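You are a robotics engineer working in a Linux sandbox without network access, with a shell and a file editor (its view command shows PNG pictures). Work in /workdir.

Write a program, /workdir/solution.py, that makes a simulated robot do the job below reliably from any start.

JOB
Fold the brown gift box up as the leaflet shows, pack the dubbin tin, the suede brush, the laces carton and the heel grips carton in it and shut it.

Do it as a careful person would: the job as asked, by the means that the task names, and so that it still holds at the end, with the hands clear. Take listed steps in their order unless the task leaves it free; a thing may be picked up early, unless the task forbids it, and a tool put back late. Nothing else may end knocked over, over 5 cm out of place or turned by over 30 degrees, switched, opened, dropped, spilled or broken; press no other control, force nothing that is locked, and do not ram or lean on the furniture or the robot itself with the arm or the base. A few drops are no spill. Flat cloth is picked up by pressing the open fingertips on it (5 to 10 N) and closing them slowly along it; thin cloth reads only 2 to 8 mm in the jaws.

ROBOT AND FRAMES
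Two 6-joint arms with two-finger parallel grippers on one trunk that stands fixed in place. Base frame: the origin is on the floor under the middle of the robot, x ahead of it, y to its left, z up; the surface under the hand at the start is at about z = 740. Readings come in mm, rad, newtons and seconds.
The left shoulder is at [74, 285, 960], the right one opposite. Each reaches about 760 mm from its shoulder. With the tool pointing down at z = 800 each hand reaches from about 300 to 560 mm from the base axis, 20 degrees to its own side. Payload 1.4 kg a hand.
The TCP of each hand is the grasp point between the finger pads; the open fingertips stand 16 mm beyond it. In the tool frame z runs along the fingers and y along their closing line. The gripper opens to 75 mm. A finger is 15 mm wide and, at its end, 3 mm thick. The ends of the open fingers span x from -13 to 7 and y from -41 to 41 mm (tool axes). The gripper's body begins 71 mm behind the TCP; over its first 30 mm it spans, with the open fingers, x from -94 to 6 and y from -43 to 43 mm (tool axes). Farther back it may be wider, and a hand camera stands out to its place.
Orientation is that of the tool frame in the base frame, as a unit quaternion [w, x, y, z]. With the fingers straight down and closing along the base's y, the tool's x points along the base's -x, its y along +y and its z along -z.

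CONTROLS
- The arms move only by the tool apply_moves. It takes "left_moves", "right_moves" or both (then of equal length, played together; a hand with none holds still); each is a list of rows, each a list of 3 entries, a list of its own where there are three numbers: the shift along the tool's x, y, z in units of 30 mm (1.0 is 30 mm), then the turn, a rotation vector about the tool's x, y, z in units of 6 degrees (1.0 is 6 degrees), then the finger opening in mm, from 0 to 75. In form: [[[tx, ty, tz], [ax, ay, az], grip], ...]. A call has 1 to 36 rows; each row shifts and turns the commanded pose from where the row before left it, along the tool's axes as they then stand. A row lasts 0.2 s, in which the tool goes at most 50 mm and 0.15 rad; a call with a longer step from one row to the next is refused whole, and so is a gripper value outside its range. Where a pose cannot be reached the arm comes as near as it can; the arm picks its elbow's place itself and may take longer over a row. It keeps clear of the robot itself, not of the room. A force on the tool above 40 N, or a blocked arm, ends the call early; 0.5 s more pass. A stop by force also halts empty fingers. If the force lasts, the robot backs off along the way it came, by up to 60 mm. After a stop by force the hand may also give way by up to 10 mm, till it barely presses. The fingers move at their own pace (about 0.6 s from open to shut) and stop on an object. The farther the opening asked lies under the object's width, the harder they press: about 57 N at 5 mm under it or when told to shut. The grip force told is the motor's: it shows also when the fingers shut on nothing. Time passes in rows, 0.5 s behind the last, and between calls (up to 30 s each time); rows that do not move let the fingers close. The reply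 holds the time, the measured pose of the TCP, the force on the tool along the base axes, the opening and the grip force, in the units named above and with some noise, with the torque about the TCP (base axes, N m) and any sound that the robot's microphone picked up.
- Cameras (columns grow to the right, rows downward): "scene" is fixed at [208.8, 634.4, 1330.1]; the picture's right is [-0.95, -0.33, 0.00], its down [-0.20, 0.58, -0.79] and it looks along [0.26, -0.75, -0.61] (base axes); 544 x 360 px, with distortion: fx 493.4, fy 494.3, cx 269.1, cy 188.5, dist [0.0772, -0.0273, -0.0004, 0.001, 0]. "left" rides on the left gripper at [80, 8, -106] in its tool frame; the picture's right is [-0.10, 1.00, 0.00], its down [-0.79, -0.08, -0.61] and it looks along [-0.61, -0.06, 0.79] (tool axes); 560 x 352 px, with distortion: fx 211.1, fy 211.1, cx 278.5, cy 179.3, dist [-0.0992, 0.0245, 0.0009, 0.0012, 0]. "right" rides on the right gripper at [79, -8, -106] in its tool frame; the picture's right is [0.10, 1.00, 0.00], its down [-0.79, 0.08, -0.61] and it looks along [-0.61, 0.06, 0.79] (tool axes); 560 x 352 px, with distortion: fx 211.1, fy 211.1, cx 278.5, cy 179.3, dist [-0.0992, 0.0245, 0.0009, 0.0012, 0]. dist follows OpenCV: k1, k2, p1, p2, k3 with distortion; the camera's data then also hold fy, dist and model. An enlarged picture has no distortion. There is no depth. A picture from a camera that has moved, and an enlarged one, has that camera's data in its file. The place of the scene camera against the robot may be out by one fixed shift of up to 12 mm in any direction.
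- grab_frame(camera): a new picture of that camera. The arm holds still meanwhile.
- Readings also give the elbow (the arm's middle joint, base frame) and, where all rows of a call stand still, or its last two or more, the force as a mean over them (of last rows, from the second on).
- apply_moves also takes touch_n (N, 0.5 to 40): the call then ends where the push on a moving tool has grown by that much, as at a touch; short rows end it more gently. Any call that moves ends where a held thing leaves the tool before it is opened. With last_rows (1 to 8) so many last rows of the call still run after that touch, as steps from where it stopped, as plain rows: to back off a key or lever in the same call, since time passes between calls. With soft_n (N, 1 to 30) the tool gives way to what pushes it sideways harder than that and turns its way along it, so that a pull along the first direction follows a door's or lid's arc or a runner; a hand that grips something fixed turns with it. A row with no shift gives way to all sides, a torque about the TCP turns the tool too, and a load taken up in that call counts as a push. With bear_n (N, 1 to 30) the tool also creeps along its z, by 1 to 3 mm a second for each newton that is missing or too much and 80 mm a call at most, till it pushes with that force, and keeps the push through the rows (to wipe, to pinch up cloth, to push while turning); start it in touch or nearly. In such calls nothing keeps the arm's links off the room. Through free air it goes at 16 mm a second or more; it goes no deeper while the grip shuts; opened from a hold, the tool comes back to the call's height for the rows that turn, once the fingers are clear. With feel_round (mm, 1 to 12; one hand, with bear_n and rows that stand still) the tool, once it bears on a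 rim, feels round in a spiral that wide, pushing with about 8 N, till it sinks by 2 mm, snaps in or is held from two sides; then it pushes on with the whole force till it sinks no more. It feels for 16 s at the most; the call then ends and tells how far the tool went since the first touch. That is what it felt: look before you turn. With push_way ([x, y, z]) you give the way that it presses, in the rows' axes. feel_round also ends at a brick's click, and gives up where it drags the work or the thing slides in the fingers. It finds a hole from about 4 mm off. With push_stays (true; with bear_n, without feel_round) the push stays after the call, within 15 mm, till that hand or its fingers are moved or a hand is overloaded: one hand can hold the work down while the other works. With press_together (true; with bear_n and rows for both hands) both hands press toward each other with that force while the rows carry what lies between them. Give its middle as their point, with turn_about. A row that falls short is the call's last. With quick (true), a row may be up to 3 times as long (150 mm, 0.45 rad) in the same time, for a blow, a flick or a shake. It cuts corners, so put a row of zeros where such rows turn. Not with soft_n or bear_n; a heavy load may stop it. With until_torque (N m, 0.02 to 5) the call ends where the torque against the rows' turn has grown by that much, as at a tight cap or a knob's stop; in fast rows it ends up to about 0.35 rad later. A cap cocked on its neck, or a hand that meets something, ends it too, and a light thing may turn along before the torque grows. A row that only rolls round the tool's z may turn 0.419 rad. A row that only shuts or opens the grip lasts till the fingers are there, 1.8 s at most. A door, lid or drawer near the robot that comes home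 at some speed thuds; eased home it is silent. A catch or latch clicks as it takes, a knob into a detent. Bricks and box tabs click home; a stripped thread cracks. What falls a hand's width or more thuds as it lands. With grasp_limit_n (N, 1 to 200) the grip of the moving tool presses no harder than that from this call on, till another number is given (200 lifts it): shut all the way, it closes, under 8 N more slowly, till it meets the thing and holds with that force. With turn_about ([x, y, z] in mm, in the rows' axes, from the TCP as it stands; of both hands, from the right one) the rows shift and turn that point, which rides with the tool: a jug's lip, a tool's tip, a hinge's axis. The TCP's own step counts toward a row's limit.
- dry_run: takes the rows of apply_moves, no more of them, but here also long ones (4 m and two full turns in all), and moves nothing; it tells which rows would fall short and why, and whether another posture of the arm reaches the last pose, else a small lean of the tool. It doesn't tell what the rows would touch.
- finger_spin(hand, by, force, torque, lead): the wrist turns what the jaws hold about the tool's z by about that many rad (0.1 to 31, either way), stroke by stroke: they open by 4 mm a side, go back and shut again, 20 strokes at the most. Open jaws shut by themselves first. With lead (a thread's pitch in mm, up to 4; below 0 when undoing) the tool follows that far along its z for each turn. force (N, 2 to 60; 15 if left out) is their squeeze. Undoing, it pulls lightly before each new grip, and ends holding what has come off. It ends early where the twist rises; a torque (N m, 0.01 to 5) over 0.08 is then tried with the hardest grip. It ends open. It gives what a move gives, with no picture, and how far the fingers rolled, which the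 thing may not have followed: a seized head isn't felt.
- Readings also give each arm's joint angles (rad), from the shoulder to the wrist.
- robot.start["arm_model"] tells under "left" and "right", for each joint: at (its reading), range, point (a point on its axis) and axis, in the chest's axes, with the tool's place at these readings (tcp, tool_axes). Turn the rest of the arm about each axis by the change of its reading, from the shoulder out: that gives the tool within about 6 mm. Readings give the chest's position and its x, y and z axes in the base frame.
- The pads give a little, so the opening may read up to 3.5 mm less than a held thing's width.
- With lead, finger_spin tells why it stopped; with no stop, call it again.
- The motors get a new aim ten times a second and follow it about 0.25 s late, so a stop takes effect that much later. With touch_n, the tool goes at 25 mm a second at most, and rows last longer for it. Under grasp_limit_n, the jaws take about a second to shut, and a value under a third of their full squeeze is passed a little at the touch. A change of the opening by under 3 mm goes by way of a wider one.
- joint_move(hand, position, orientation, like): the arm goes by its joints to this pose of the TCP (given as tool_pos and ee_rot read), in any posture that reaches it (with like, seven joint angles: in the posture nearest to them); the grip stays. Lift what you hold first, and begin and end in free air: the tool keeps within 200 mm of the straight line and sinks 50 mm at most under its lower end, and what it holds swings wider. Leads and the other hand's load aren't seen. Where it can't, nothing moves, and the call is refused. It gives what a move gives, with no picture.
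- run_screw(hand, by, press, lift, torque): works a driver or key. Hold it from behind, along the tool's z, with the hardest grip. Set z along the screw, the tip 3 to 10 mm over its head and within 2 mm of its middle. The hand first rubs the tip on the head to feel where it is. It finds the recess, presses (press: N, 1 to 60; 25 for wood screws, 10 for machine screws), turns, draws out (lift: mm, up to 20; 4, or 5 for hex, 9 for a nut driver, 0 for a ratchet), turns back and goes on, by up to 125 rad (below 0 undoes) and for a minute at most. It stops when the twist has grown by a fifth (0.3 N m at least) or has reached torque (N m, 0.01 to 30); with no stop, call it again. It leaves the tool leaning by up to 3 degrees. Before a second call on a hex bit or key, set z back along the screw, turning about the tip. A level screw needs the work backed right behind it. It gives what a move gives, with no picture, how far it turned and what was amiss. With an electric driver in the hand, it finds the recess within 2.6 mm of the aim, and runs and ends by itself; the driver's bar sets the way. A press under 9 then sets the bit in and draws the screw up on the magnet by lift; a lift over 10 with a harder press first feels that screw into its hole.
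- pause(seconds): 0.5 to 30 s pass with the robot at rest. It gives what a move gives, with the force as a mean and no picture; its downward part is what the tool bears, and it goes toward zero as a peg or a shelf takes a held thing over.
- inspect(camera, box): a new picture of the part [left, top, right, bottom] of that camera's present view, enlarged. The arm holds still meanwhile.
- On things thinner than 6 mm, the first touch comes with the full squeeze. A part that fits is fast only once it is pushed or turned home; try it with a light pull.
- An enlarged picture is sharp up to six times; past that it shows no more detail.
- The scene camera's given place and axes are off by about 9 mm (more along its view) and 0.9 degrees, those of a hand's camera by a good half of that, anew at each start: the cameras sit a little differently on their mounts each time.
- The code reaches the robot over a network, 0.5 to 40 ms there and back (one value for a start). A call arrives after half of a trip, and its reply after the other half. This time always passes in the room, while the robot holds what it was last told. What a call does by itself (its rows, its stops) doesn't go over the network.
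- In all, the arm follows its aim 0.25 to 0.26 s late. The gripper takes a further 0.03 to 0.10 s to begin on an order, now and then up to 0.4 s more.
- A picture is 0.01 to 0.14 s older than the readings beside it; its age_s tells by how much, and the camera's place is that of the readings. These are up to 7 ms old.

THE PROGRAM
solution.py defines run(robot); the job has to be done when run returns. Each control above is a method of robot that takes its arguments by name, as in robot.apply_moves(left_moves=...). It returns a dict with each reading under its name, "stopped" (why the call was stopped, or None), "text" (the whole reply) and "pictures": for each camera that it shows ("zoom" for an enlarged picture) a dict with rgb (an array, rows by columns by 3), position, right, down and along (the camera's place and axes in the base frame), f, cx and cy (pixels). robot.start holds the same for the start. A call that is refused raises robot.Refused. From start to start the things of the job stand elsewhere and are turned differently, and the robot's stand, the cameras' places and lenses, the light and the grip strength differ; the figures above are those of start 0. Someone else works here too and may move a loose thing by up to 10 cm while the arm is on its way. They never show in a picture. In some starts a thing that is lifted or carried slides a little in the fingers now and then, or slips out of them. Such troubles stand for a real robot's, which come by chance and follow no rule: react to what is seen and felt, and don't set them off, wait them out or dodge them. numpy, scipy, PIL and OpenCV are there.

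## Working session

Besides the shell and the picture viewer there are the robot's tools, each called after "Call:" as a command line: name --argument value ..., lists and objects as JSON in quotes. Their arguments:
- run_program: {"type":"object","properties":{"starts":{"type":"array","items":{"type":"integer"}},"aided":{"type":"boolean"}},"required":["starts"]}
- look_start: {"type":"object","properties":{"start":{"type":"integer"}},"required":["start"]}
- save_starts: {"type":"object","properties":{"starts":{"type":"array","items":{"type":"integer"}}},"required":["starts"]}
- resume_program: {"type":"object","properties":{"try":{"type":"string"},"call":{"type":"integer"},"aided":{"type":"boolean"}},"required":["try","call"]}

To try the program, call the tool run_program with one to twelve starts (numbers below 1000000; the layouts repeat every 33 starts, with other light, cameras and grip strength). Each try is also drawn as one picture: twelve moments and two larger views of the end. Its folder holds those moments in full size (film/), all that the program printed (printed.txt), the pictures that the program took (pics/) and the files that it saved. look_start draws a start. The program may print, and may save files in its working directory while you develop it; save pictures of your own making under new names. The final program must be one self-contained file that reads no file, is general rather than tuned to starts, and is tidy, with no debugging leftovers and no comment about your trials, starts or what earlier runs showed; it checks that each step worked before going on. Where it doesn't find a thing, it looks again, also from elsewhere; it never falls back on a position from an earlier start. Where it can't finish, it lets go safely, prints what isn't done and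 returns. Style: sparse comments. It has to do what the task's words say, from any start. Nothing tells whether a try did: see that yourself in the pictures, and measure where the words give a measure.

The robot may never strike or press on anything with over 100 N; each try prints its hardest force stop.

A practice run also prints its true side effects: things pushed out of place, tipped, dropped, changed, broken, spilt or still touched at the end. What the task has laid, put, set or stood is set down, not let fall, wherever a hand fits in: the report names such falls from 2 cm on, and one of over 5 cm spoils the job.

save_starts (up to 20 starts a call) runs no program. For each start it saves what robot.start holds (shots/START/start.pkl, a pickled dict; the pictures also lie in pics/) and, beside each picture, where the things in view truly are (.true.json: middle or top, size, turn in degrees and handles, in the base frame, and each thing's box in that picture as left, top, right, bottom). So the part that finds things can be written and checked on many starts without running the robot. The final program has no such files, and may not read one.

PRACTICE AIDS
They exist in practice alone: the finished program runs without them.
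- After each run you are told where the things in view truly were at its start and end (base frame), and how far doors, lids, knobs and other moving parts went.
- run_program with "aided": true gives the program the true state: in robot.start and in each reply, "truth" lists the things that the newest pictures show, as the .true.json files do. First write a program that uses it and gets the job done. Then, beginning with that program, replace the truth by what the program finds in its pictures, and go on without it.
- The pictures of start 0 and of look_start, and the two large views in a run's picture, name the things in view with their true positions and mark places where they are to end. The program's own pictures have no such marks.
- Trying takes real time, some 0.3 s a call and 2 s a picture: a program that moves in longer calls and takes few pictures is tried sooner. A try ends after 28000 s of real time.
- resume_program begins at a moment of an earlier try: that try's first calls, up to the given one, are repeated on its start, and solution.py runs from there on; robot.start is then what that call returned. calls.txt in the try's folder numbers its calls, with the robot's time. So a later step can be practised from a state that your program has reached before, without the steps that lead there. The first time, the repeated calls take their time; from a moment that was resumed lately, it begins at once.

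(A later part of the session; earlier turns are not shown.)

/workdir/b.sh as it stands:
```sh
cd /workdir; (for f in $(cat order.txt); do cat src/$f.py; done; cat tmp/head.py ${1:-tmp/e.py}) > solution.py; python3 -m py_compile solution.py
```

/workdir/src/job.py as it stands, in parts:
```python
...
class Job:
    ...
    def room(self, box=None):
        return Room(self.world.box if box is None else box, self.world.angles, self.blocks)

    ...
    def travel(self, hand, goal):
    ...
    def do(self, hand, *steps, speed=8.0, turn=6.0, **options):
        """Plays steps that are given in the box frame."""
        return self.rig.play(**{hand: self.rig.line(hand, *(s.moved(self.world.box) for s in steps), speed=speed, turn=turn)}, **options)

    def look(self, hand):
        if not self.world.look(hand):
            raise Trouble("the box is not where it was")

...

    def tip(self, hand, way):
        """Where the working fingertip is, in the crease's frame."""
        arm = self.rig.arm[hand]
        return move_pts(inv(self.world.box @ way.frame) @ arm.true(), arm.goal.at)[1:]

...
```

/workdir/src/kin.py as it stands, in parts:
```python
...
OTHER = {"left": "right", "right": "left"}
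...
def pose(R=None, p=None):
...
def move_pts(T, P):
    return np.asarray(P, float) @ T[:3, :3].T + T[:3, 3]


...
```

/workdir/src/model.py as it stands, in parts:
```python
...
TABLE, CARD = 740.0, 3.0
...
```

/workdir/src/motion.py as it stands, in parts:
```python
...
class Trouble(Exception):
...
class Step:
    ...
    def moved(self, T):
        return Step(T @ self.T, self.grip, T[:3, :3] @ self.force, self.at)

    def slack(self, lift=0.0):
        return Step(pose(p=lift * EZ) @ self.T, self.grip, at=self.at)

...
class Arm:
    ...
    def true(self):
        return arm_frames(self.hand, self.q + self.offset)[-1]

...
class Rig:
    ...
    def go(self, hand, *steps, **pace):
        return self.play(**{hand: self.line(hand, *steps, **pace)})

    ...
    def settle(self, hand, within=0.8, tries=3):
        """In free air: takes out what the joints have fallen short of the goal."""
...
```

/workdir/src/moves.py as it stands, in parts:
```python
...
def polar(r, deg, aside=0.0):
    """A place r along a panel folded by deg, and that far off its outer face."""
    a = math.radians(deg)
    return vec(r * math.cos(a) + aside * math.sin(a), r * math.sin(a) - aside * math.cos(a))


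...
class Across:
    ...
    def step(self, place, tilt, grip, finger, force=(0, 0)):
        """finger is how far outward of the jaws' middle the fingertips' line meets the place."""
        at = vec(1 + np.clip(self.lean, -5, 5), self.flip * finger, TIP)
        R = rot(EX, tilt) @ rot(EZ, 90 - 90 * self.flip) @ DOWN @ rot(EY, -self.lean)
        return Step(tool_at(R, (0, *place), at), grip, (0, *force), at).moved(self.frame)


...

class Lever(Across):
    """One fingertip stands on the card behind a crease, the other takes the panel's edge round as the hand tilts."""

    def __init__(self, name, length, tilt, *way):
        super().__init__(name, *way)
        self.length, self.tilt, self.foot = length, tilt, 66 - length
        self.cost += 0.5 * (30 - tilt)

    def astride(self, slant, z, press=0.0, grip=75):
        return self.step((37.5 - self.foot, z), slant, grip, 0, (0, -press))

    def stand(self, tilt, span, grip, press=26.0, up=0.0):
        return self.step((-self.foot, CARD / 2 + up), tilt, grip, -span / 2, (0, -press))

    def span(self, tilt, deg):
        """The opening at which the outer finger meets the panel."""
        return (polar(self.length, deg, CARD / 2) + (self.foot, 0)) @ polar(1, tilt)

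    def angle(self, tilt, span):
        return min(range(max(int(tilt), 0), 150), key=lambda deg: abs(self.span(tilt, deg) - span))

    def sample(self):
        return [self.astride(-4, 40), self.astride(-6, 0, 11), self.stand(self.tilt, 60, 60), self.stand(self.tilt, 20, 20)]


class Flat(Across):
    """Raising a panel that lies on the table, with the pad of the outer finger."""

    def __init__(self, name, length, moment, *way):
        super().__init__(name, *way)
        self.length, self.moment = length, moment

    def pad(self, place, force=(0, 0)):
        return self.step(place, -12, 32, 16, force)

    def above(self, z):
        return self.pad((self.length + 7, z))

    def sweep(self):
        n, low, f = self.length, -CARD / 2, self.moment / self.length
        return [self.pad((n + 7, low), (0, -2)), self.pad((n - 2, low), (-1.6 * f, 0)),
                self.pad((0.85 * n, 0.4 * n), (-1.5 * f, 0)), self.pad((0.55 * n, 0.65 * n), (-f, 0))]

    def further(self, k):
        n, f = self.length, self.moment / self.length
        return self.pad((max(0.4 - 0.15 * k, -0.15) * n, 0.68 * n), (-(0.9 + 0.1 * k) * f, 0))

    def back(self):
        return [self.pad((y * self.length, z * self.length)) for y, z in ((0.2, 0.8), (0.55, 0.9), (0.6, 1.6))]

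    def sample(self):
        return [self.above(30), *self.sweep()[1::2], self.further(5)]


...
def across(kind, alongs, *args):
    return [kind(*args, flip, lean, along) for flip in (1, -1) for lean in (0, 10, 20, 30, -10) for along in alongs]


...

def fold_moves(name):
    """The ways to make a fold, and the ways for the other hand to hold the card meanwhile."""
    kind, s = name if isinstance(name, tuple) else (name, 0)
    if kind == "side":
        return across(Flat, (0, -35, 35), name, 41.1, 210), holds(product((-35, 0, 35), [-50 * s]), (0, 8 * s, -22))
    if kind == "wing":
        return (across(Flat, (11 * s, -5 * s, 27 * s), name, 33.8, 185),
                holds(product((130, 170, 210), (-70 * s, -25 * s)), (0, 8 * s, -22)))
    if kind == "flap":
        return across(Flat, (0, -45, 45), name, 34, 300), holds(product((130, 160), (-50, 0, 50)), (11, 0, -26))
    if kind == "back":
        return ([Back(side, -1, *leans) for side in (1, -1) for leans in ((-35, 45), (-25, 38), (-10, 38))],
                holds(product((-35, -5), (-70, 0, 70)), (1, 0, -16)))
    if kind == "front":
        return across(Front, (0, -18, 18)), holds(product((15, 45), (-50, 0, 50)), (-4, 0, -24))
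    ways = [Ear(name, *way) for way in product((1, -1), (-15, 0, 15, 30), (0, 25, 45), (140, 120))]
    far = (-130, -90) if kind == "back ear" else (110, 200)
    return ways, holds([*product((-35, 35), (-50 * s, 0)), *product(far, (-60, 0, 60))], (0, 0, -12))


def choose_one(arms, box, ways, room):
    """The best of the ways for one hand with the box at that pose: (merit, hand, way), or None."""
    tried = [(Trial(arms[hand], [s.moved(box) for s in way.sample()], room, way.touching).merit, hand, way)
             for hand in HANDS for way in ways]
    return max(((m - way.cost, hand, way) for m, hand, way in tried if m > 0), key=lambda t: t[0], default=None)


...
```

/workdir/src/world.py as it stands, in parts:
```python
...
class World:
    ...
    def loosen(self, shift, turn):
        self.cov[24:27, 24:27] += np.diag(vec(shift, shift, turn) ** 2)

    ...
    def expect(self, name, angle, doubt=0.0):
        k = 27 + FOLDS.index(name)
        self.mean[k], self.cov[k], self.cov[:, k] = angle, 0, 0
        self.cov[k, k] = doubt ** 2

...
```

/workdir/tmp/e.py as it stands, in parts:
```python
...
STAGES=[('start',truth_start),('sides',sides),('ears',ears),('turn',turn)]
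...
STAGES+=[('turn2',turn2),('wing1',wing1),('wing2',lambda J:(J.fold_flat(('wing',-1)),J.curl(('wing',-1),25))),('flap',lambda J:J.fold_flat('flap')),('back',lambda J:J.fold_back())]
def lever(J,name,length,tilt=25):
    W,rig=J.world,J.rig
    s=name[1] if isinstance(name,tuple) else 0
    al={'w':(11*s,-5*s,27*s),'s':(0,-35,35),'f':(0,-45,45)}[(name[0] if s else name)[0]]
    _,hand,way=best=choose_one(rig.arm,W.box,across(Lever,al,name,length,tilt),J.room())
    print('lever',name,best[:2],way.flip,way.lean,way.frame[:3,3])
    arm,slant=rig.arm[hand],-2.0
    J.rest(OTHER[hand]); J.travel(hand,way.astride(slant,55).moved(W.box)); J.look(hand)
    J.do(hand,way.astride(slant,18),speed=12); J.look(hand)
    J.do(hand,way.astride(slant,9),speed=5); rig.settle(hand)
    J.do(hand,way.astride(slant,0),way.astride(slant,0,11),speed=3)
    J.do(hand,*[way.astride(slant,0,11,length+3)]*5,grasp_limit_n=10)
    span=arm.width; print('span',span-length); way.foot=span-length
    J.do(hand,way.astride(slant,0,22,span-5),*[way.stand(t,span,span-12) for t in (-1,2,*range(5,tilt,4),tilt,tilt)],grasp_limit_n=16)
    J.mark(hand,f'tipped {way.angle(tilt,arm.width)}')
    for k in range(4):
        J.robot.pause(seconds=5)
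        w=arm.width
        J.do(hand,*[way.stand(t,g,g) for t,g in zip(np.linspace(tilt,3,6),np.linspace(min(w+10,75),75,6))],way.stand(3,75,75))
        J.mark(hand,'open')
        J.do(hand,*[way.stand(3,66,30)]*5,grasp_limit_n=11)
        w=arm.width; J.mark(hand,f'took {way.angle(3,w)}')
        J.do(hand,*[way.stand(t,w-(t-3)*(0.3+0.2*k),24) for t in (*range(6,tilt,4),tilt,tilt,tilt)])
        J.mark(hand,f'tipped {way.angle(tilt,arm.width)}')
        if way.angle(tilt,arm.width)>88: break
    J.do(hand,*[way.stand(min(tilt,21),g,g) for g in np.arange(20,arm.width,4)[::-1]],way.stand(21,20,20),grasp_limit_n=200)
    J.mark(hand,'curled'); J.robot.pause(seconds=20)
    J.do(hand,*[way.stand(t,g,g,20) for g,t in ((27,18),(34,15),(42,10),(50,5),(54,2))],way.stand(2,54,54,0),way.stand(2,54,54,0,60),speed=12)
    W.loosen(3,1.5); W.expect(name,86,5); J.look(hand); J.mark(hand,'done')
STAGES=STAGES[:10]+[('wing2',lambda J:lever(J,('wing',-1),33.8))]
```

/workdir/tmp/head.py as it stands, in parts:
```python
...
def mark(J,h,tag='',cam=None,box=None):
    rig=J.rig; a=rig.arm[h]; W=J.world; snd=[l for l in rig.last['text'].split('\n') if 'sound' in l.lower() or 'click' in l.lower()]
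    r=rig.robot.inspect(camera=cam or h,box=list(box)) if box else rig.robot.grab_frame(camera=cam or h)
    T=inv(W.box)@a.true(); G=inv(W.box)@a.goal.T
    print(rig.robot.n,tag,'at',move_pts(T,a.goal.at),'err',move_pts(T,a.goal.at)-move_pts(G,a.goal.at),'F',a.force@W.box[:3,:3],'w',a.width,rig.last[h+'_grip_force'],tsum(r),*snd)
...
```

Call:
resume_program --try "056_start4" --call 310 --aided true

```text
start 4: the program ran to its end; ended at 624 s after 33 calls; force stops 0; side effects: none; picture: runs/057_start4/film.png
truly, at the start (base frame, mm): brown gift box middle [369.0, -44.0, 741.0], turned -91.0 degrees; dubbin tin middle [432.0, 230.0, 751.0], turned 20.0 degrees; brown gift box inside top [370.0, -44.0, 743.0], turned -91.0 degrees; suede brush middle [327.0, 188.0, 753.0], turned 8.0 degrees; laces carton middle [494.0, -262.0, 749.0], turned 38.0 degrees; heel grips carton middle [277.0, -295.0, 749.0], turned 24.0 degrees; brown gift box right front ear middle [275.0, -165.0, 741.0], turned to -0.0 degrees (shut 90.0, open 0.0); brown gift box right side middle [366.0, -168.0, 741.0], turned to 0.0 degrees (shut 90.0, open 0.0); brown gift box front wall middle [279.0, -43.0, 741.0], turned to -0.0 degrees (shut 90.0, open 0.0); brown gift box wall top middle [255.0, -42.0, 741.0], turned to -0.0 degrees (shut 90.0, open 0.0); brown gift box inner wall middle [230.0, -41.0, 741.0], turned to 0.0 degrees (shut 90.0, open 0.0); brown gift box left front ear middle [280.0, 80.0, 741.0], turned to -0.0 degrees (shut 90.0, open 0.0); brown gift box right back ear middle [455.0, -169.0, 741.0], turned to 0.0 degrees (shut 90.0, open 0.0); brown gift box left side middle [371.0, 79.0, 741.0], turned to 0.0 degrees (shut 90.0, open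 0.0); brown gift box back wall middle [458.0, -46.0, 741.0], turned to -0.0 degrees (shut 90.0, open 0.0); brown gift box left back ear middle [460.0, 77.0, 741.0], turned to 0.0 degrees (shut 90.0, open 0.0)
truly, at the end (base frame, mm): brown gift box middle [440.0, 0.0, 742.0], turned 160.0 degrees; dubbin tin middle [432.0, 230.0, 751.0], turned 20.0 degrees; brown gift box inside top [439.0, -2.0, 743.0], turned 160.0 degrees; suede brush middle [327.0, 188.0, 753.0], turned 8.0 degrees; laces carton middle [446.0, -321.0, 749.0], turned 80.0 degrees; heel grips carton middle [277.0, -295.0, 749.0], turned 24.0 degrees; brown gift box right lid wing middle [279.0, -128.0, 754.0], turned to 52.6 degrees (shut 90.0, open 0.0); brown gift box right back ear middle [344.0, -36.0, 763.0], turned to 83.6 degrees (shut 90.0, open 0.0); brown gift box lid middle [380.0, -163.0, 742.0], turned to 0.0 degrees (shut 90.0, open 0.0); brown gift box back wall middle [409.0, -84.0, 742.0], turned to -0.0 degrees (shut 90.0, open 0.0); brown gift box lid flap middle [352.0, -237.0, 742.0], turned to 0.3 degrees (shut 90.0, open 0.0); brown gift box right side middle [344.0, 35.0, 763.0], turned to 89.6 degrees (shut 90.0, open 0.0); brown gift box left lid wing middle [469.0, -198.0, 758.0], turned to 93.3 degrees (shut 90.0, open 0.0); brown gift box left back ear middle [489.0, -90.0, 763.0], turned to 83.2 degrees (shut 90.0, open 0.0); toe stop middle [435.0, 362.0, 769.0], turned -90.0 degrees; brown gift box right front ear middle [392.0, 86.0, 763.0], turned to 89.5 degrees (shut 90.0, open 0.0)
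truly, parts that move: brown gift box right front ear turns from 90 (shut) to 0 (open) degrees: -0 at the start, -0 to 89.5 on the way, 89.5 at the end; brown gift box right side turns from 90 (shut) to 0 (open) degrees: 0 at the start, 0 to 89.7 on the way, 89.6 at the end; brown gift box front wall turns from 90 (shut) to 0 (open) degrees: -0 at the start, -0 to 89.3 on the way, 89.3 at the end; brown gift box wall top turns from 90 (shut) to 0 (open) degrees: -0 at the start, -0 to 94.3 on the way, 94.1 at the end; brown gift box inner wall turns from 90 (shut) to 0 (open) degrees: 0 at the start, 0 to 84.9 on the way, 84.9 at the end; brown gift box left front ear turns from 90 (shut) to 0 (open) degrees: -0 at the start, -0 to -0 on the way, -0 at the end; brown gift box right back ear turns from 90 (shut) to 0 (open) degrees: 0 at the start, 0 to 83.7 on the way, 83.6 at the end; brown gift box left side turns from 90 (shut) to 0 (open) degrees: 0 at the start, 0 to 89.7 on the way, 89.7 at the end
resumed wing1 310
lever ('wing', -1) (7.4, 'right') 1 0 [168.  -97.    1.5]
312 look right True q=0.42 n=142 box[437, 0, 742]y248t0 Rbe=84 Rs=90 Lw=93 Lbe=83 Rfe=90
314 look right False q=0.33 n=120 box[437, 0, 742]y248t0 Rbe=84 Rs=90 Lw=93 Lbe=83 Rfe=90
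span 29.800000000000004
322 tipped 67 at [171.2 -69.9  -2.9] err [ 3.2 -2.7 -5.9] F [ 2.3 -2.2 23.6] w 53.3 8.1 box[435, 0, 742]y248t0 Rw=51 Rbe=84 Rs=90 Lw=93 Lbe=83 Rfe=90 iw=85
325 open at [170.  -76.4  -0.5] err [ 2.  -9.2 -3.5] F [-3.4  1.4 22. ] w 72.9 0.1 box[435, 0, 742]y248t0 Rw=26 Rbe=84 Rs=90 Lw=93 Lbe=83 Rfe=90
327 took 42 at [170.5 -72.4  -0.9] err [ 2.5 -5.2 -3.9] F [-0.  -2.1 23.3] w 57.1 13.9 box[434, 1, 742]y248t0 Rw=27 Rbe=84 Rs=90 Lw=93 Lbe=83 Rfe=90
329 tipped 83 at [171.4 -74.5  -1.8] err [ 3.4 -7.3 -4.8] F [ 2.5 -2.7 23.9] w 46.2 7.9 box[434, 1, 742]y248t0 Rw=68 Rbe=84 Rs=90 Lw=93 Lbe=83 Rfe=90 iw=85
332 open at [170.1 -79.   -0.4] err [  2.1 -11.8  -3.4] F [-2.   1.5 23.2] w 74.3 0.1 box[434, 1, 742]y248t0 Rw=37 Rbe=84 Rs=90 Lw=93 Lbe=83 Rfe=90
334 took 54 at [170.6 -72.2  -1.4] err [ 2.6 -5.  -4.4] F [ 0.3 -3.1 23.5] w 52.3 5.1 box[434, 1, 742]y248t0 Rw=37 Rbe=84 Rs=90 Lw=93 Lbe=83 Rfe=90
336 tipped 97 at [171.3 -76.4  -1.3] err [ 3.3 -9.2 -4.3] F [ 1.5 -1.9 23.9] w 39.1 6.8 box[434, 1, 742]y248t0 Rw=83 Rbe=84 Rs=90 Lw=93 Lbe=83 Rfe=90 iw=85
338 curled at [171.5 -86.3  -1. ] err [  3.5 -19.1  -4. ] F [ 1.6 -7.8 23.4] w 19.3 0.1 box[438, 1, 742]y249t0 Rw=90 Rbe=84 Rs=90 Lw=93 Lbe=83 Rfe=90 iw=85
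341 look right True q=0.39 n=140 box[440, 0, 742]y250t0 Rw=53 Rbe=84 Rs=90 Lw=93 Lbe=83 Rfe=90 wt=94
342 done at [166.9 -74.2  66.2] err [ 1.3 -0.2  2.8] F [ 0.1 -0.7 -2.8] w 53.8 0.0 box[440, 0, 742]y250t0 Rw=53 Rbe=84 Rs=90 Lw=93 Lbe=83 Rfe=90 wt=94
CKPT wing2 call 343
```

```bash
cd /workdir && python3 - <<'E'
import re
p='/workdir/src/moves.py'; s=open(p).read()
a=s.index('class Lever(Across):'); b=s.index('class Flat(Across):')
s=s[:a]+'''class Lever(Across):
    """One fingertip stands on the card behind a crease; the other pad carries the panel's edge round as the hand tilts."""

    def __init__(self, name, length, tilt, *way):
        super().__init__(name, *way)
        self.length, self.tilt, self.foot = length, tilt, 42.0
        self.cost += 0.7 * (26 - tilt)

    def edge(self, deg):
        """The panel's edge as seen from the standing fingertip."""
        return polar(self.length, deg, CARD / 2) + (self.foot, -CARD / 2)

    def set_for(self, deg):
        self.foot = min(42, 67 - polar(self.length, deg, CARD / 2)[0])
        return self

    def opening(self, tilt, deg):
        if deg - tilt < 90:
            return self.edge(deg) @ polar(1, tilt)
        return (CARD / 2 + polar(1, deg - 90) @ (self.foot, -CARD / 2)) / math.sin(math.radians(deg - tilt))

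    def carried(self, deg, first, tilt):
        """The angle that the panel gets to from deg when the hand tilts from first to tilt."""
        height = self.edge(deg) @ polar(1, first + 90)
        return next((d for d in range(int(deg), int(tilt) + 80) if self.edge(d) @ polar(1, tilt + 90) >= height), 180)

    def stand(self, tilt, span, grip=None, press=0.0, up=0.0):
        return self.step((-self.foot, CARD / 2 + up), tilt, grip or span, -span / 2, (0, -press))

    def sample(self):
        self.set_for(0)
        first = [self.stand(-4, 75, up=40), self.stand(-6, 75, press=11), self.stand(self.tilt, 58, press=26)]
        self.set_for(90)
        return first + [self.stand(1, 75, up=55), self.stand(self.tilt, 60, press=26), self.stand(self.tilt, 22, press=26)]


'''+s[b:]
s=s.replace('''def fold_moves(name):''','''def lever_moves(name):
    kind, s = name if isinstance(name, tuple) else (name, 0)
    length, alongs = {"side": (41.1, (0, -35, 35)), "wing": (33.8, (11 * s, -5 * s, 27 * s)), "flap": (34, (0, -45, 45))}[kind]
    return [way for tilt in (26, 21) for way in across(Lever, alongs, name, length, tilt)]


def fold_moves(name):''')
open(p,'w').write(s)
p='/workdir/src/job.py'; s=open(p).read()
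s=s.replace('''    def tip(self, hand, way):''','''    def lift_off(self, hand, up):
        """Takes the load off a pressed fingertip where it has got to, so that it does not drag the card."""
        arm = self.rig.arm[hand]
        off = (move_pts(arm.true(), arm.goal.at) - move_pts(arm.goal.T, arm.goal.at)) * (1, 1, 0)
        here = arm.goal.moved(pose(p=0.6 * off))
        self.rig.go(hand, here.slack(), here.slack(up), speed=12)

    def fold_up(self, name, goal, wait):
        """Levers a side, a wing or the flap up, in several holds, and creases it to the goal."""
        W, rig = self.world, self.rig
        best = choose_one(rig.arm, W.box, lever_moves(name), self.room())
        if best is None:
            raise Trouble(f"no way to reach the {name}")
        _, hand, way = best
        print("lever", name, best[:2], way.flip, way.lean, way.tilt, way.frame[:3, 3])
        arm, slant, rest = rig.arm[hand], -2.0, 0.0
        self.rest(OTHER[hand])
        self.travel(hand, way.set_for(0).stand(slant, 75, up=50).moved(W.box))
        for _ in range(11):
            flat = rest < 8
            first, press = (slant, 11) if flat else (0, 24)
            way.set_for(rest)
            self.look(hand)
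            self.do(hand, way.stand(first, 75, up=17 + way.edge(rest)[1] / 2), speed=12)
            if flat:
                self.look(hand)
            self.do(hand, way.stand(first, 75, up=8 + way.edge(rest)[1] / 2), speed=5)
            rig.settle(hand, 1.0)
            self.do(hand, way.stand(first, 75), way.stand(first, 75, press=press), speed=4)
            before, meets = arm.true()[:3, 3], way.opening(first, rest)
            self.do(hand, *[way.stand(first, 75 if flat else meets, meets - 24, press)] * 5, grasp_limit_n=10)
            span, outward = arm.width, (arm.true()[:3, 3] - before) @ (W.box @ way.frame)[:3, 1]
            print("   rest", round(rest), "foot", round(way.foot), "slant", slant, "span", round(span - meets, 1), "outward", round(outward, 1), rig.last[hand + "_grip_force"])
            held, most = span > meets - 20, 0
            if held:
                way.foot += min(span + 2.5 - meets, 0) if flat else 0
                tilts = [*np.arange(first + 2, way.tilt, 3.5), *[way.tilt] * 4]
                shut = way.opening(way.tilt, goal if way.foot > 35 else min(goal, 105))
                spans = [max(way.opening(t, min(way.carried(rest, first, t), goal)), shut) for t in tilts]
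                self.do(hand, way.stand(first, span, span - 6, 24), *[way.stand(t, s, max(s - 12, shut), 26) for t, s in zip(tilts, spans)],
                        grasp_limit_n=16 if flat else 12)
                most = way.carried(rest, first, way.tilt)
                print("   most", most, "w", round(arm.width, 1), "model", round(spans[-1], 1), "shut", round(shut, 1))
                self.mark(hand, "tipped")
                over = arm.width < way.opening(way.tilt, min(goal, 110)) + 2 and most > 75
                if over and way.foot > 35:
                    self.do(hand, *[way.stand(way.tilt, shut, press=26)] * 4, grasp_limit_n=200)
                    self.mark(hand, "curled")
                    self.robot.pause(seconds=wait)
                    self.do(hand, *[way.stand(t, w, press=22) for t, w in zip(np.linspace(way.tilt, 4, 6), np.linspace(shut, 66, 6))])
                    self.lift_off(hand, 55)
                    W.loosen(3, 1.5)
                    W.expect(name, 0.6 * goal, 5)
                    self.look(hand)
                    self.mark(hand, "done")
                    return
                held = over or arm.width > max(spans[-1] - 12, shut) + 2
                self.robot.pause(seconds=4)
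                self.do(hand, *[way.stand(t, w, press=22) for t, w in zip(np.linspace(way.tilt, 4, 6), np.linspace(min(arm.width + 8, 75), 75, 6))],
                        grasp_limit_n=200)
            else:
                self.do(hand, *[way.stand(first, 75, press=press / 2)] * 3, grasp_limit_n=200)
            self.lift_off(hand, 25 + way.edge(rest)[1] / 2)
            W.loosen(3, 1.5)
            if held:
                rest = 0.57 * (min(most, 105) - 9)
            elif flat:
                slant += 2 if not most and outward > 0 else -1.7
            else:
                rest = max(rest - 15, 0)
            W.expect(name, rest, 4)
        raise Trouble(f"the {name} does not come up")

    def tip(self, hand, way):''')
open(p,'w').write(s)
p='/workdir/tmp/e.py'; s=open(p).read()
s=s[:s.index('def lever(J')]
s+='''STAGES=STAGES[:10]+[('wing2',lambda J:J.fold_up(('wing',-1),150,22)),('flap',lambda J:J.fold_up('flap',105,5))]
'''
open(p,'w').write(s)
E
sh b.sh; cat > tmp/t.py <<'E'
from lib import *
for L in (33.8,41.1):
  for T in (26,21):
    w=Lever('flap',L,T,1,0,0); rest=0; out=[]
    for k in range(6):
        w.set_for(rest); m=w.carried(rest,-2 if rest<8 else 0,T); out.append((round(rest),round(w.foot),m,round(w.opening(T,min(m,150)))))
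        if m>110 and w.foot>35: break
        rest=.57*(min(m,105)-9)
    print(L,T,out)
E
./py tmp/t.py
```

```text
33.8 26 [(0, 33, 56, 59), (27, 36, 90, 48), (46, 42, 180, 26)]
33.8 21 [(0, 33, 46, 62), (21, 35, 67, 57), (33, 38, 89, 49), (46, 42, 180, 27)]
41.1 26 [(0, 26, 46, 62), (21, 28, 67, 57), (33, 32, 87, 49), (44, 37, 180, 22)]
41.1 21 [(0, 26, 38, 63), (17, 27, 53, 60), (25, 29, 64, 58), (31, 31, 73, 55), (36, 33, 82, 52), (42, 35, 94, 46)]
```

Call:
resume_program --try "056_start4" --call 310 --aided true

```text
start 4: the program ran to its end; ended at 718 s after 130 calls; force stops 0; side effects: none; picture: runs/058_start4/film.png
truly, at the start (base frame, mm): brown gift box middle [369.0, -44.0, 741.0], turned -91.0 degrees; dubbin tin middle [432.0, 230.0, 751.0], turned 20.0 degrees; brown gift box inside top [370.0, -44.0, 743.0], turned -91.0 degrees; suede brush middle [327.0, 188.0, 753.0], turned 8.0 degrees; laces carton middle [494.0, -262.0, 749.0], turned 38.0 degrees; heel grips carton middle [277.0, -295.0, 749.0], turned 24.0 degrees; brown gift box right front ear middle [275.0, -165.0, 741.0], turned to -0.0 degrees (shut 90.0, open 0.0); brown gift box right side middle [366.0, -168.0, 741.0], turned to 0.0 degrees (shut 90.0, open 0.0); brown gift box front wall middle [279.0, -43.0, 741.0], turned to -0.0 degrees (shut 90.0, open 0.0); brown gift box wall top middle [255.0, -42.0, 741.0], turned to -0.0 degrees (shut 90.0, open 0.0); brown gift box inner wall middle [230.0, -41.0, 741.0], turned to 0.0 degrees (shut 90.0, open 0.0); brown gift box left front ear middle [280.0, 80.0, 741.0], turned to -0.0 degrees (shut 90.0, open 0.0); brown gift box right back ear middle [455.0, -169.0, 741.0], turned to 0.0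 degrees (shut 90.0, open 0.0); brown gift box left side middle [371.0, 79.0, 741.0], turned to 0.0 degrees (shut 90.0, open 0.0); brown gift box back wall middle [458.0, -46.0, 741.0], turned to -0.0 degrees (shut 90.0, open 0.0); brown gift box left back ear middle [460.0, 77.0, 741.0], turned to 0.0 degrees (shut 90.0, open 0.0)
truly, at the end (base frame, mm): brown gift box middle [404.0, 12.0, 742.0], turned 161.0 degrees; dubbin tin middle [432.0, 230.0, 751.0], turned 20.0 degrees; brown gift box inside top [403.0, 11.0, 743.0], turned 161.0 degrees; suede brush middle [327.0, 188.0, 753.0], turned 8.0 degrees; laces carton middle [446.0, -321.0, 749.0], turned 80.0 degrees; heel grips carton middle [277.0, -295.0, 749.0], turned 24.0 degrees; brown gift box right lid wing middle [245.0, -119.0, 753.0], turned to 44.7 degrees (shut 90.0, open 0.0); brown gift box lid middle [348.0, -152.0, 742.0], turned to -0.0 degrees (shut 90.0, open 0.0); brown gift box right back ear middle [309.0, -26.0, 763.0], turned to 83.5 degrees (shut 90.0, open 0.0); brown gift box lid flap middle [323.0, -227.0, 742.0], turned to 0.4 degrees (shut 90.0, open 0.0); brown gift box back wall middle [375.0, -72.0, 742.0], turned to -0.1 degrees (shut 90.0, open 0.0); skate wheel middle [292.0, 377.0, 776.0], turned 0.0 degrees; brown gift box right side middle [308.0, 45.0, 763.0], turned to 89.6 degrees (shut 90.0, open 0.0); brown gift box left lid wing middle [438.0, -185.0, 758.0], turned to 93.1 degrees (shut 90.0, open 0.0); brown gift box left back ear middle [456.0, -76.0, 763.0], turned to 83.1 degrees (shut 90.0, open 0.0); thumb nut middle [373.0, 362.0, 756.0], turned -90.0 degrees
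truly, parts that move: brown gift box right front ear turns from 90 (shut) to 0 (open) degrees: -0 at the start, -0 to -0 on the way, -0 at the end; brown gift box right side turns from 90 (shut) to 0 (open) degrees: 0 at the start, 0 to 89.7 on the way, 89.6 at the end; brown gift box front wall turns from 90 (shut) to 0 (open) degrees: -0 at the start, -0 to -0 on the way, -0 at the end; brown gift box wall top turns from 90 (shut) to 0 (open) degrees: -0 at the start, -0 to -0 on the way, -0 at the end; brown gift box inner wall turns from 90 (shut) to 0 (open) degrees: 0 at the start, 0 to 0 on the way, 0 at the end; brown gift box left front ear turns from 90 (shut) to 0 (open) degrees: -0 at the start, -0 to -0 on the way, -0 at the end; brown gift box right back ear turns from 90 (shut) to 0 (open) degrees: 0 at the start, 0 to 83.6 on the way, 83.5 at the end; brown gift box left side turns from 90 (shut) to 0 (open) degrees: 0 at the start, 0 to 89.7 on the way, 89.7 at the end
ox[432, 2, 742]y249t0 Rw=45 Rbe=84 Rs=90 Lw=93 Lbe=83
   rest 0 foot 33 slant -5.4 span -23.5 outward 1.5 2.0
351 look right True q=0.39 n=116 box[429, 3, 742]y249t0 Rw=45 Rbe=84 Rs=90 Lw=93 Lbe=83
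353 look right True q=0.36 n=111 box[429, 3, 742]y249t0 Rw=45 Rbe=84 Rs=90 Lw=93 Lbe=83
   rest 0 foot 33 slant -3.4000000000000004 span -23.0 outward -3.7 4.6
362 look right True q=0.40 n=111 box[427, 4, 742]y249t0 Rw=45 Rbe=84 Rs=90 Lw=93 Lbe=83
364 look right True q=0.35 n=112 box[427, 4, 742]y249t0 Rw=45 Rbe=84 Rs=90 Lw=93 Lbe=83
   rest 0 foot 33 slant -5.1000000000000005 span -23.7 outward 0.5 4.0
372 look right True q=0.40 n=115 box[423, 5, 742]y250t0 Rw=45 Rbe=84 Rs=90 Lw=93 Lbe=83
374 look right True q=0.37 n=109 box[423, 5, 742]y250t0 Rw=45 Rbe=84 Rs=90 Lw=93 Lbe=83
   rest 0 foot 33 slant -3.1000000000000005 span -22.6 outward -2.2 3.8
383 look right True q=0.39 n=111 box[419, 7, 742]y250t0 Rw=45 Rbe=84 Rs=90 Lw=93 Lbe=83
385 look right True q=0.35 n=112 box[419, 7, 742]y250t0 Rw=45 Rbe=84 Rs=90 Lw=93 Lbe=83
   rest 0 foot 33 slant -4.800000000000001 span -23.7 outward 5.2 2.5
394 look right True q=0.39 n=118 box[417, 7, 742]y250t0 Rw=45 Rbe=84 Rs=90 Lw=93 Lbe=83
396 look right True q=0.35 n=112 box[417, 7, 742]y250t0 Rw=45 Rbe=84 Rs=90 Lw=93 Lbe=83
   rest 0 foot 33 slant -2.8000000000000007 span -23.6 outward -4.7 3.7
405 look right True q=0.39 n=111 box[415, 9, 742]y251t0 Rw=45 Rbe=84 Rs=90 Lw=93 Lbe=83
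407 look right True q=0.35 n=113 box[415, 9, 742]y251t0 Rw=45 Rbe=84 Rs=90 Lw=93 Lbe=83
   rest 0 foot 33 slant -4.500000000000001 span -22.5 outward 0.9 4.3
416 look right True q=0.38 n=110 box[412, 10, 742]y251t0 Rw=45 Rbe=84 Rs=90 Lw=93 Lbe=83
418 look right True q=0.34 n=112 box[412, 10, 742]y251t0 Rw=45 Rbe=84 Rs=90 Lw=93 Lbe=83
   rest 0 foot 33 slant -2.500000000000001 span -23.6 outward -4.4 3.2
427 look right True q=0.40 n=111 box[409, 12, 742]y251t0 Rw=45 Rbe=84 Rs=90 Lw=93 Lbe=83
429 look right True q=0.34 n=116 box[409, 12, 742]y251t0 Rw=45 Rbe=84 Rs=90 Lw=93 Lbe=83
   rest 0 foot 33 slant -4.200000000000001 span -22.9 outward 0.1 4.6
TROUBLE the ('wing', -1) does not come up ['    f(J); ckpt(J,n)', '  File "solution.py", line 1619, in <lambda>', '                                          ~~~~~~~~~^^^^^^^^^^^^^^^^^^^^', '    raise Trouble(f"the {name} does not come up")']
box[404, 12, 742]y251t0 Rw=45 Rbe=84 Rs=90 Lw=93 Lbe=83
box[404, 12, 742]y251t0 Rw=45 Rbe=84 Rs=90 Lw=93 Lbe=83
box[404, 12, 742]y251t0 Rw=45 Rbe=84 Rs=90 Lw=93 Lbe=83
```

```bash
cd /workdir && head -20 runs/058_start4/printed.txt | cut -c1-190
```

```text
resumed wing1 310
lever ('wing', -1) (9.9, 'right') 1 0 26 [168.  -97.    1.5]
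312 look right True q=0.40 n=140 box[437, 0, 742]y248t0 Rbe=84 Rs=90 Lw=93 Lbe=83
314 look right True q=0.35 n=119 box[437, 0, 742]y248t0 Rbe=84 Rs=90 Lw=93 Lbe=83
   rest 0 foot 33 slant -2.0 span -2.4 outward -2.9 10.6
   most 56 w 48.7 model 59.2 shut 37.1
322 tipped at [171.9 -71.   -2.6] err [ 3.9 -7.2 -5.6] F [ 1.9 -2.7 22.6] w 48.7 7.0 box[436, 0, 742]y248t0 Rw=51 Rbe=84 Rs=90 Lw=93 Lbe=83
326 look right True q=0.36 n=121 box[436, 0, 742]y249t0 Rw=25 Rbe=84 Rs=90 Lw=93
328 look right False q=0.31 n=121 box[436, 0, 742]y249t0 Rw=25 Rbe=84 Rs=90 Lw=93 Lbe=83
   rest 0 foot 33 slant -3.7 span -9.8 outward -0.3 8.7
   most 53 w 41.2 model 53.5 shut 30.6
336 tipped at [173.6 -73.5  -3.5] err [ 5.6 -2.4 -6.5] F [ 3.5 -3.7 22.9] w 41.2 0.2 box[432, 2, 742]y249t0 Rw=80 Rbe=84 Rs=90 Lw=93 Lbe=83
340 look right True q=0.40 n=112 box[432, 2, 742]y249t0 Rw=45 Rbe=84 Rs=90 Lw=93 Lbe=83
342 look right True q=0.35 n=110 box[432, 2, 742]y249t0 Rw=45 Rbe=84 Rs=90 Lw=93 Lbe=83
   rest 0 foot 33 slant -5.4 span -23.5 outward 1.5 2.0
351 look right True q=0.39 n=116 box[429, 3, 742]y249t0 Rw=45 Rbe=84 Rs=90 Lw=93 Lbe=83
353 look right True q=0.36 n=111 box[429, 3, 742]y249t0 Rw=45 Rbe=84 Rs=90 Lw=93 Lbe=83
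   rest 0 foot 33 slant -3.4000000000000004 span -23.0 outward -3.7 4.6
362 look right True q=0.40 n=111 box[427, 4, 742]y249t0 Rw=45 Rbe=84 Rs=90 Lw=93 Lbe=83
364 look right True q=0.35 n=112 box[427, 4, 742]y249t0 Rw=45 Rbe=84 Rs=90 Lw=93 Lbe=83
```

```bash
cd /workdir && cat src/fit.py; cat pm.py; ./py pm.py - 3 1 312 314 326 328 340 342
```

```text
# ---------------------------------------------------------------- fitting the card to pictures

def in_polygon(pts, poly):
    x, y = pts[..., 0, None], pts[..., 1, None]
    a, b = poly, np.roll(poly, -1, 0)
    cross = (a[:, 1] > y) != (b[:, 1] > y)
    at = a[:, 0] + (y - a[:, 1]) * (b[:, 0] - a[:, 0]) / np.where(a[:, 1] == b[:, 1], 1, b[:, 1] - a[:, 1])
    return (cross & (x < at)).sum(-1) % 2 == 1


NAMES = list(PANELS)
OUTLINES = [np.array(PANELS[n][3], float) for n in NAMES]


def card_marks(step=9.0):
    """Points along the cuts and creases: place, outward direction, panel, and the crease's panel or -1."""
    marks = []
    for k, outline in [*enumerate(OUTLINES), *((0, np.array(s)) for s in SLOTS)]:
        hole = len(outline) == 4 and k == 0 and abs(outline[0, 0]) < 60
        for a, b in zip(outline, np.roll(outline, -1, 0)):
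            length = np.linalg.norm(b - a)
            if length < 7:
                continue
            out = vec(b[1] - a[1], a[0] - b[0]) / length
            if in_polygon((a + b) / 2 + 0.3 * out, outline) != hole:
                out = -out
            n = max(1, round((length - 3) / step))
            for t in (np.arange(n) + 0.5) / n:
                p = a + (b - a) * (1.5 + t * (length - 3)) / length
                beyond = [j for j, o in enumerate(OUTLINES) if j != k and in_polygon(p + 0.5 * out, o)]
                if not beyond:
                    marks.append((*p, *out, k, -1))
                elif PANELS[NAMES[beyond[0]]][0] == NAMES[k]:
                    marks.append((*p, *out, k, beyond[0]))
    return np.array(marks)


MARKS = card_marks()


def all_panel_poses(angles):
    out = {}
    for name, (parent, point, axis, _) in PANELS.items():
        out[name] = np.eye(4) if parent is None else out[parent] @ about(
            (*point, CARD / 2), (*axis, 0), angles.get(name, 0.0))
    return np.array([out[n] for n in NAMES])


def finger_mask(view, tool, width):
    """Where the hand's own fingers and body stand in its picture."""
    mask = np.zeros(view.rgb.shape[:2], np.uint8)
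    parts = [[(x, y, z) for x in (8, -95) for y in (-50, 50) for z in (-68, -80)]]
    for s in (1, -1):
        parts.append([(x, s * (width / 2 + y), z) for z, xs, ys in (
            (18, (-8, 7), (-2, 5)), (-25, (-45, 8), (-2, 14)), (-72, (-95, 8), (-2, 28))) for x in xs for y in ys])
    for part in parts:
        px = view.pixels(move_pts(tool, part))
        cv2.fillConvexPoly(mask, cv2.convexHull(np.clip(px, -5e3, 5e3).astype(np.int32)), 1)
    return cv2.dilate(mask, np.ones((5, 5), np.uint8))


class Sight:
    """The marks of the card as one picture should show them, and how well it shows them at each sideways shift."""

    SUB = 2

    def __init__(self, view, camera, angles, reach, panels=None):
        frames = all_panel_poses(angles)
        eye = camera[:3, 3]
        m = MARKS if panels is None else MARKS[np.isin(MARKS[:, 4], [NAMES.index(n) for n in panels])]
        k, child = m[:, 4].astype(int), m[:, 5].astype(int)
        local_eye = np.einsum("nji,nj->ni", frames[:, :3, :3], eye - frames[:, :3, 3])
        to_eye = local_eye[k] - np.c_[m[:, :2], np.full(len(m), CARD / 2)]
        facing = (to_eye[:, :2] * m[:, 2:4]).sum(1) / np.linalg.norm(to_eye, axis=1)
        crease = child >= 0
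        face = (facing > 0.12) & ~crease
        height = np.where(face, CARD / 2, np.where(to_eye[:, 2] > 0, CARD, 0))
        local = np.c_[m[:, :2], height, np.ones(len(m))]
        P = np.einsum("nij,nj->ni", frames[k], local)[:, :3]
        bent = np.array([abs(angles.get(n, 0.0)) for n in NAMES])[child]
        keep = ~crease | ((bent < 30) & (to_eye[:, 2] > 0.15 * np.linalg.norm(to_eye, axis=1)))
        for j, F in enumerate(frames):
            q, e = (P - F[:3, 3]) @ F[:3, :3], local_eye[j]
            with np.errstate(divide="ignore", invalid="ignore"):
                t = (CARD / 2 - q[:, 2]) / (e[2] - q[:, 2])
            hit = (t > 0) & (t < 1) & (k != j) & (abs(q[:, 2] - CARD / 2) > 2)
            if hit.any():
                keep[hit] &= ~in_polygon((q[hit] + t[hit, None] * (e - q[hit]))[:, :2], OUTLINES[j])

        def shifted(d):
            return view.pixels(P + np.einsum("nij,nj->ni", frames[k][:, :3, :3], d), camera) - px

        px = view.pixels(P, camera)
        along = shifted(np.c_[-m[:, 3], m[:, 2], 0 * k] * 0.1) * 10
        scale = np.linalg.norm(along, axis=1) + 1e-9
        normal = along[:, ::-1] * (1, -1) / scale[:, None]
        wide = abs((shifted(np.where(crease[:, None], np.c_[m[:, 2:4], 0 * k] * 4.5, EZ * CARD)) * normal).sum(1))
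        keep &= view.inside(px, 4) & ((P - eye) @ camera[:3, 2] > 25) & (scale > 0.12)
        keep &= (~crease | (wide > 1.0))
        if view.mask is not None:
            at = np.clip(px, 0, view.size - 1).astype(int)
            keep &= view.mask[at[:, 1], at[:, 0]] == 0
        self.view, self.reach = view, reach
        self.k, self.local, self.px, self.normal = k[keep], local[keep], px[keep], normal[keep]
        self.crease, self.face = crease[keep], face[keep]
        self.score = self.scores(along[keep], wide[keep]) if keep.any() else np.zeros((0, 2 * reach * self.SUB + 1))

    def scores(self, along, wide):
        view, sub, pad = self.view, self.SUB, 14
        s = np.arange(-(self.reach + pad) * sub, (self.reach + pad) * sub + 1) / sub
        length = np.clip(4 * np.linalg.norm(along, axis=1), 3, 9)
        t = np.linspace(-1, 1, 7)[None, :, None] * (along * (length / np.linalg.norm(along, axis=1))[:, None])[:, None]
        grid = (self.px[:, None, None] + t[:, :, None] + s[:, None] * self.normal[:, None, None]).astype(np.float32)
        grid = grid.reshape(-1, len(s), 2)
        strip = cv2.remap(view.tones(), grid, None, cv2.INTER_LINEAR, borderValue=(0, 0, 0, 1))
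        strip = strip.reshape(len(self.px), 7, len(s), 4).mean(1)
        total = np.cumsum(strip, 1)
        rows, mid = np.arange(len(strip))[:, None], np.arange(pad * sub, len(s) - pad * sub)[None]

        def mean(lo, hi):
            lo, hi = (np.round(np.broadcast_to(x, len(strip)) * sub).astype(int)[:, None] for x in (lo, hi))
            return (total[rows, mid + hi] - total[rows, mid + lo - 1]) / (hi - lo + 1)[..., None]

        half = np.clip(wide / 2, 0.5, 7)
        core = np.maximum(half - 0.5, 0.5) * np.where(self.crease, 0.7, 1)
        near, far = half + 0.8, half + np.where(self.crease, 1.8 + 0.7 * half, 2.3)
        middle, left, right = mean(-core, core), mean(-far, -near), mean(near, far)
        dl, dr = left[..., 0] - middle[..., 0], right[..., 0] - middle[..., 0]
        dark = np.maximum(0.75 * np.minimum(dl, dr) + 0.25 * np.minimum(np.maximum(dl, dr), 3 * np.minimum(dl, dr)), 0)
        a, b = mean(-2, -0.5), mean(0.5, 2)
        slope = (mean(3, 5) - mean(0.5, 2.5) + mean(-2.5, -0.5) - mean(-5, -3)) / 2
        jump = np.linalg.norm((b - a - slope)[..., :3] * (1, 1.5, 1.5), axis=-1)
        level = np.where(self.crease, 0.03, np.where(self.face, np.clip(0.04 * wide, 0.04, 0.2), 0.05))[:, None]
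        r = np.where((self.crease | self.face)[:, None], dark, jump) / level
        score = r * r / (1 + r * r) * (0.8 + 0.2 * r / np.maximum(ndimage.maximum_filter1d(r, 13, 1), 1e-6)) ** 3
        return (score * (np.maximum(left[..., 3], right[..., 3]) < 0.05)).astype(np.float32)

    def shifts(self, camera, angles):
        P = np.einsum("nij,nj->ni", all_panel_poses(angles)[self.k], self.local)[:, :3]
        return ((self.view.pixels(P, camera) - self.px) * self.normal).sum(1)


def climb(score, J, prior_at, x, widths):
    """Moves x (in units of its prior spread) so that the shifts J x sit on peaks of the score rows."""
    s = (np.arange(score.shape[1]) - score.shape[1] // 2) / Sight.SUB
    for width in widths:
        for _ in range(3):
            w = score * np.exp(-0.5 * ((s - (J @ x)[:, None]) / width) ** 2)
            mass = w.sum(1) + 1e-9
            target = w @ s / mass
            weight = np.minimum(mass / (Sight.SUB * min(width, 1.5) * 1.5), 1) ** 2 / (0.5 + width) ** 2
            H = (J.T * weight) @ J + np.eye(len(x))
            x = np.linalg.solve(H, (J.T * weight) @ target + prior_at)
    return x, H


def score_at(score, shifts):
    at = np.clip(np.round(shifts * Sight.SUB).astype(int) + score.shape[1] // 2, 0, score.shape[1] - 1)
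    return score[np.arange(len(score)), at]


class Fit:
    """Finds the parameters for which scene(x) = (camera poses in the box frame, folds) matches the pictures."""

    def __init__(self, views, scene, spread, panels=None, tries=6000):
        spread = np.array(spread, float)
        rng = np.random.default_rng(0)
        x = np.zeros(len(spread))
        for stage, reach in enumerate((None, 8, 5)):
            cameras, angles = scene(x * spread)
            if reach is None:
                probe = [Sight(v, c, angles, 1, panels) for v, c in zip(views, cameras)]
                swing = np.linalg.norm(self.slopes(probe, scene, x, spread), axis=1)
                reach = int(np.clip(2.8 * np.percentile(swing, 80), 6, 45)) if len(swing) else 6
            sights = [Sight(v, c, angles, reach, panels) for v, c in zip(views, cameras)]
            score = np.concatenate([s.score for s in sights])
            J = self.slopes(sights, scene, x, spread)
            if len(score) < 4:
                self.x, self.H, self.count, self.quality, self.sights = x * spread, np.eye(len(x)), 0, 0.0, []
                self.sigma = spread
                return
            score -= 0.7 * score.mean(1, keepdims=True)
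            peaks = np.maximum(score, 0)
            if stage == 0:
                step = self.search(score, peaks, J, rng, tries, reach)
            else:
                step, H = climb(peaks, J, -x, np.zeros(len(x)), (2.5, 1.5, 1) if stage == 1 else (1.2, 0.8))
            x = x + step
        self.x, self.H, self.sights = x * spread, H, sights
        self.sigma = np.sqrt(np.diag(np.linalg.inv(H))) * spread
        self.hits = score_at(ndimage.maximum_filter1d(peaks, 3, 1), J @ step)
        self.k = np.concatenate([s.k for s in sights])
        self.count, self.quality = len(self.hits), float(self.hits.mean())

    @staticmethod
    def slopes(sights, scene, x, spread):
        columns = []
        for d in np.eye(len(x)) * 0.02:
            cameras, angles = scene((x + d) * spread)
            columns.append(np.concatenate([s.shifts(c, angles) for s, c in zip(sights, cameras)]) / 0.02)
        return np.array(columns).T

    @staticmethod
    def search(score, peaks, J, rng, tries, reach):
        n = J.shape[1]
        X, value = rng.normal(size=(tries, n)) * 1.1, None
        for blur, noise in ((reach / 9, 0.35), (reach / 14, 0.18), (reach / 22, 0.08), (reach / 30, 0)):
            soft = ndimage.gaussian_filter1d(score, max(blur, 0.7) * Sight.SUB, axis=1) * max(blur / 1.2, 1)
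            value = score_at(soft, X @ J.T).sum(1) - 0.25 * (X * X).sum(1)
            X = X[np.argsort(-value)[:60]]
            if noise:
                X = np.concatenate([X, np.repeat(X, tries // 120, 0) + noise * rng.normal(size=(tries // 120 * 60, n))])
        ends = [climb(peaks, J, np.zeros(n), x, (3, 2, 1.2))[0] for x in X[:48:6]]
        return max(ends, key=lambda x: score_at(score, J @ x).sum() - 0.25 * x @ x)


# Outline of a finger: (z, x) of the slanted edge of its inner face, (z, thickness) of its straight edge.
FINGER_SLANT = np.array([(-32, -38.9), (-24, -33.4), (-16, -28.2), (-8, -23.2), (0, -18), (6, -12.9), (10, -9.3),
                         (13, -6.7)])
FINGER_BACK = np.array([(-54, 24.2), (-46, 22.3), (-38, 19), (-30, 15.6), (-22, 12.3), (-14, 9), (-6, 6.8), (0, 5.7),
                        (6, 4.7), (10, 3.9)])


def camera_mount(view, mount, width):
    """The camera's true pose on the tool, from the outline of the fingers in its picture, and how well it fits."""
    marks = []
    for s in (1, -1):
        marks += [((x, s * width / 2, z), (d, 0, 1), -EX)
                  for (z, x), d in zip(FINGER_SLANT, np.gradient(*FINGER_SLANT.T[::-1]))]
        marks += [((6, s * (width / 2 + y), z), (0, s * d, 1), s * EY)
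                  for (z, y), d in zip(FINGER_BACK, np.gradient(*FINGER_BACK.T[::-1]))]
        marks.append(((6, s * (width / 2 + 1.3), 16), EY, EX))
    P, along, outward = np.array(marks).transpose(1, 0, 2)

    def camera(x):
        return mount @ pose(rotv(np.radians(x[:3] * 0.5)), x[3:] * (4, 4, 7))

    x = np.zeros(6)
    for reach in (40, 6):
        px = view.pixels(P, camera(x))
        t = view.pixels(P + 0.1 * along, camera(x)) - px
        t /= np.linalg.norm(t, axis=1)[:, None]
        n = t[:, ::-1] * (1, -1)
        n *= np.sign(((view.pixels(P + 0.1 * outward, camera(x)) - px) * n).sum(1))[:, None]
        s = np.arange(-2 * reach - 4, 2 * reach + 5) / 2
        grid = px[:, None, None] + vec(-1.2, 0, 1.2)[:, None, None] * t[:, None, None] + s[:, None] * n[:, None, None]
        strip = cv2.remap(view.tones(), grid.reshape(-1, len(s), 2).astype(np.float32), None, cv2.INTER_LINEAR)
        strip = strip.reshape(len(P), 3, len(s), 4).mean(1)
        light = np.exp(strip[..., 0])
        warm = light * (0.5 + strip[..., 1] + strip[..., 2])
        r = np.maximum(2 * (warm[:, 6:-2] - warm[:, 2:-6]) / (light[:, 8:] + light[:, :-8]), 0)
        score = r / (r + 0.3) * (r / np.maximum(ndimage.maximum_filter1d(r, 9, 1), 1e-6)) ** 4
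        J = np.array([((view.pixels(P, camera(x + d)) - px) * n).sum(1) / 0.02 for d in np.eye(6) * 0.02]).T
        score, J = np.tile(score, (5, 1)), np.tile(J, (5, 1))
        if reach > 6:
            step = Fit.search(score - 0.7 * score.mean(1, keepdims=True), 2 * score, J, np.random.default_rng(0), 6000,
                              reach)
        else:
            step = climb(2 * score, J, -x, np.zeros(6), (2, 1.2, 0.8))[0]
        x = x + step
    return camera(x), float(score_at(score, J @ step).mean())
# pm.py run ncol scale calls... : montage of logged pictures by call number (a:b ranges allowed)
import sys,pickle,glob,os,numpy as np,cv2
from PIL import Image
run=sys.argv[1]
if run=='-': run=max(glob.glob('/workdir/runs/*'),key=os.path.getmtime)
else: run=sorted(glob.glob(f'/workdir/runs/{run}*'))[0]
L=pickle.load(open(run+'/log.pkl','rb')); ncol=int(sys.argv[2]); sc=float(sys.argv[3]); ks=[]
for a in sys.argv[4:] or [f'1:{len(L)}']:
    ks+=list(range(*map(int,a.split(':')))) if ':' in a else [int(a)]
ims=[]
for k in ks:
    if k<len(L):
      for n,p in (L[k][2].get('pictures') or {}).items():
        im=np.ascontiguousarray(p['rgb']); f=sc*560/im.shape[1]; im=cv2.resize(im,None,fx=f,fy=f,interpolation=cv2.INTER_AREA if f<1 else cv2.INTER_CUBIC)
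        cv2.putText(im,f"{k} {L[k][1].get('camera','')}",(4,14),0,.5,(255,255,0),1,cv2.LINE_AA); ims.append(im)
h=max(i.shape[0] for i in ims); w=max(i.shape[1] for i in ims); M=np.zeros(((len(ims)+ncol-1)//ncol*h,ncol*w,3),np.uint8)
for k,i in enumerate(ims): M[k//ncol*h:k//ncol*h+i.shape[0],k%ncol*w:k%ncol*w+i.shape[1]]=i
Image.fromarray(M).save('/workdir/tmp/m.png'); print(run,len(ims))
/workdir/runs/058_start4 6
```

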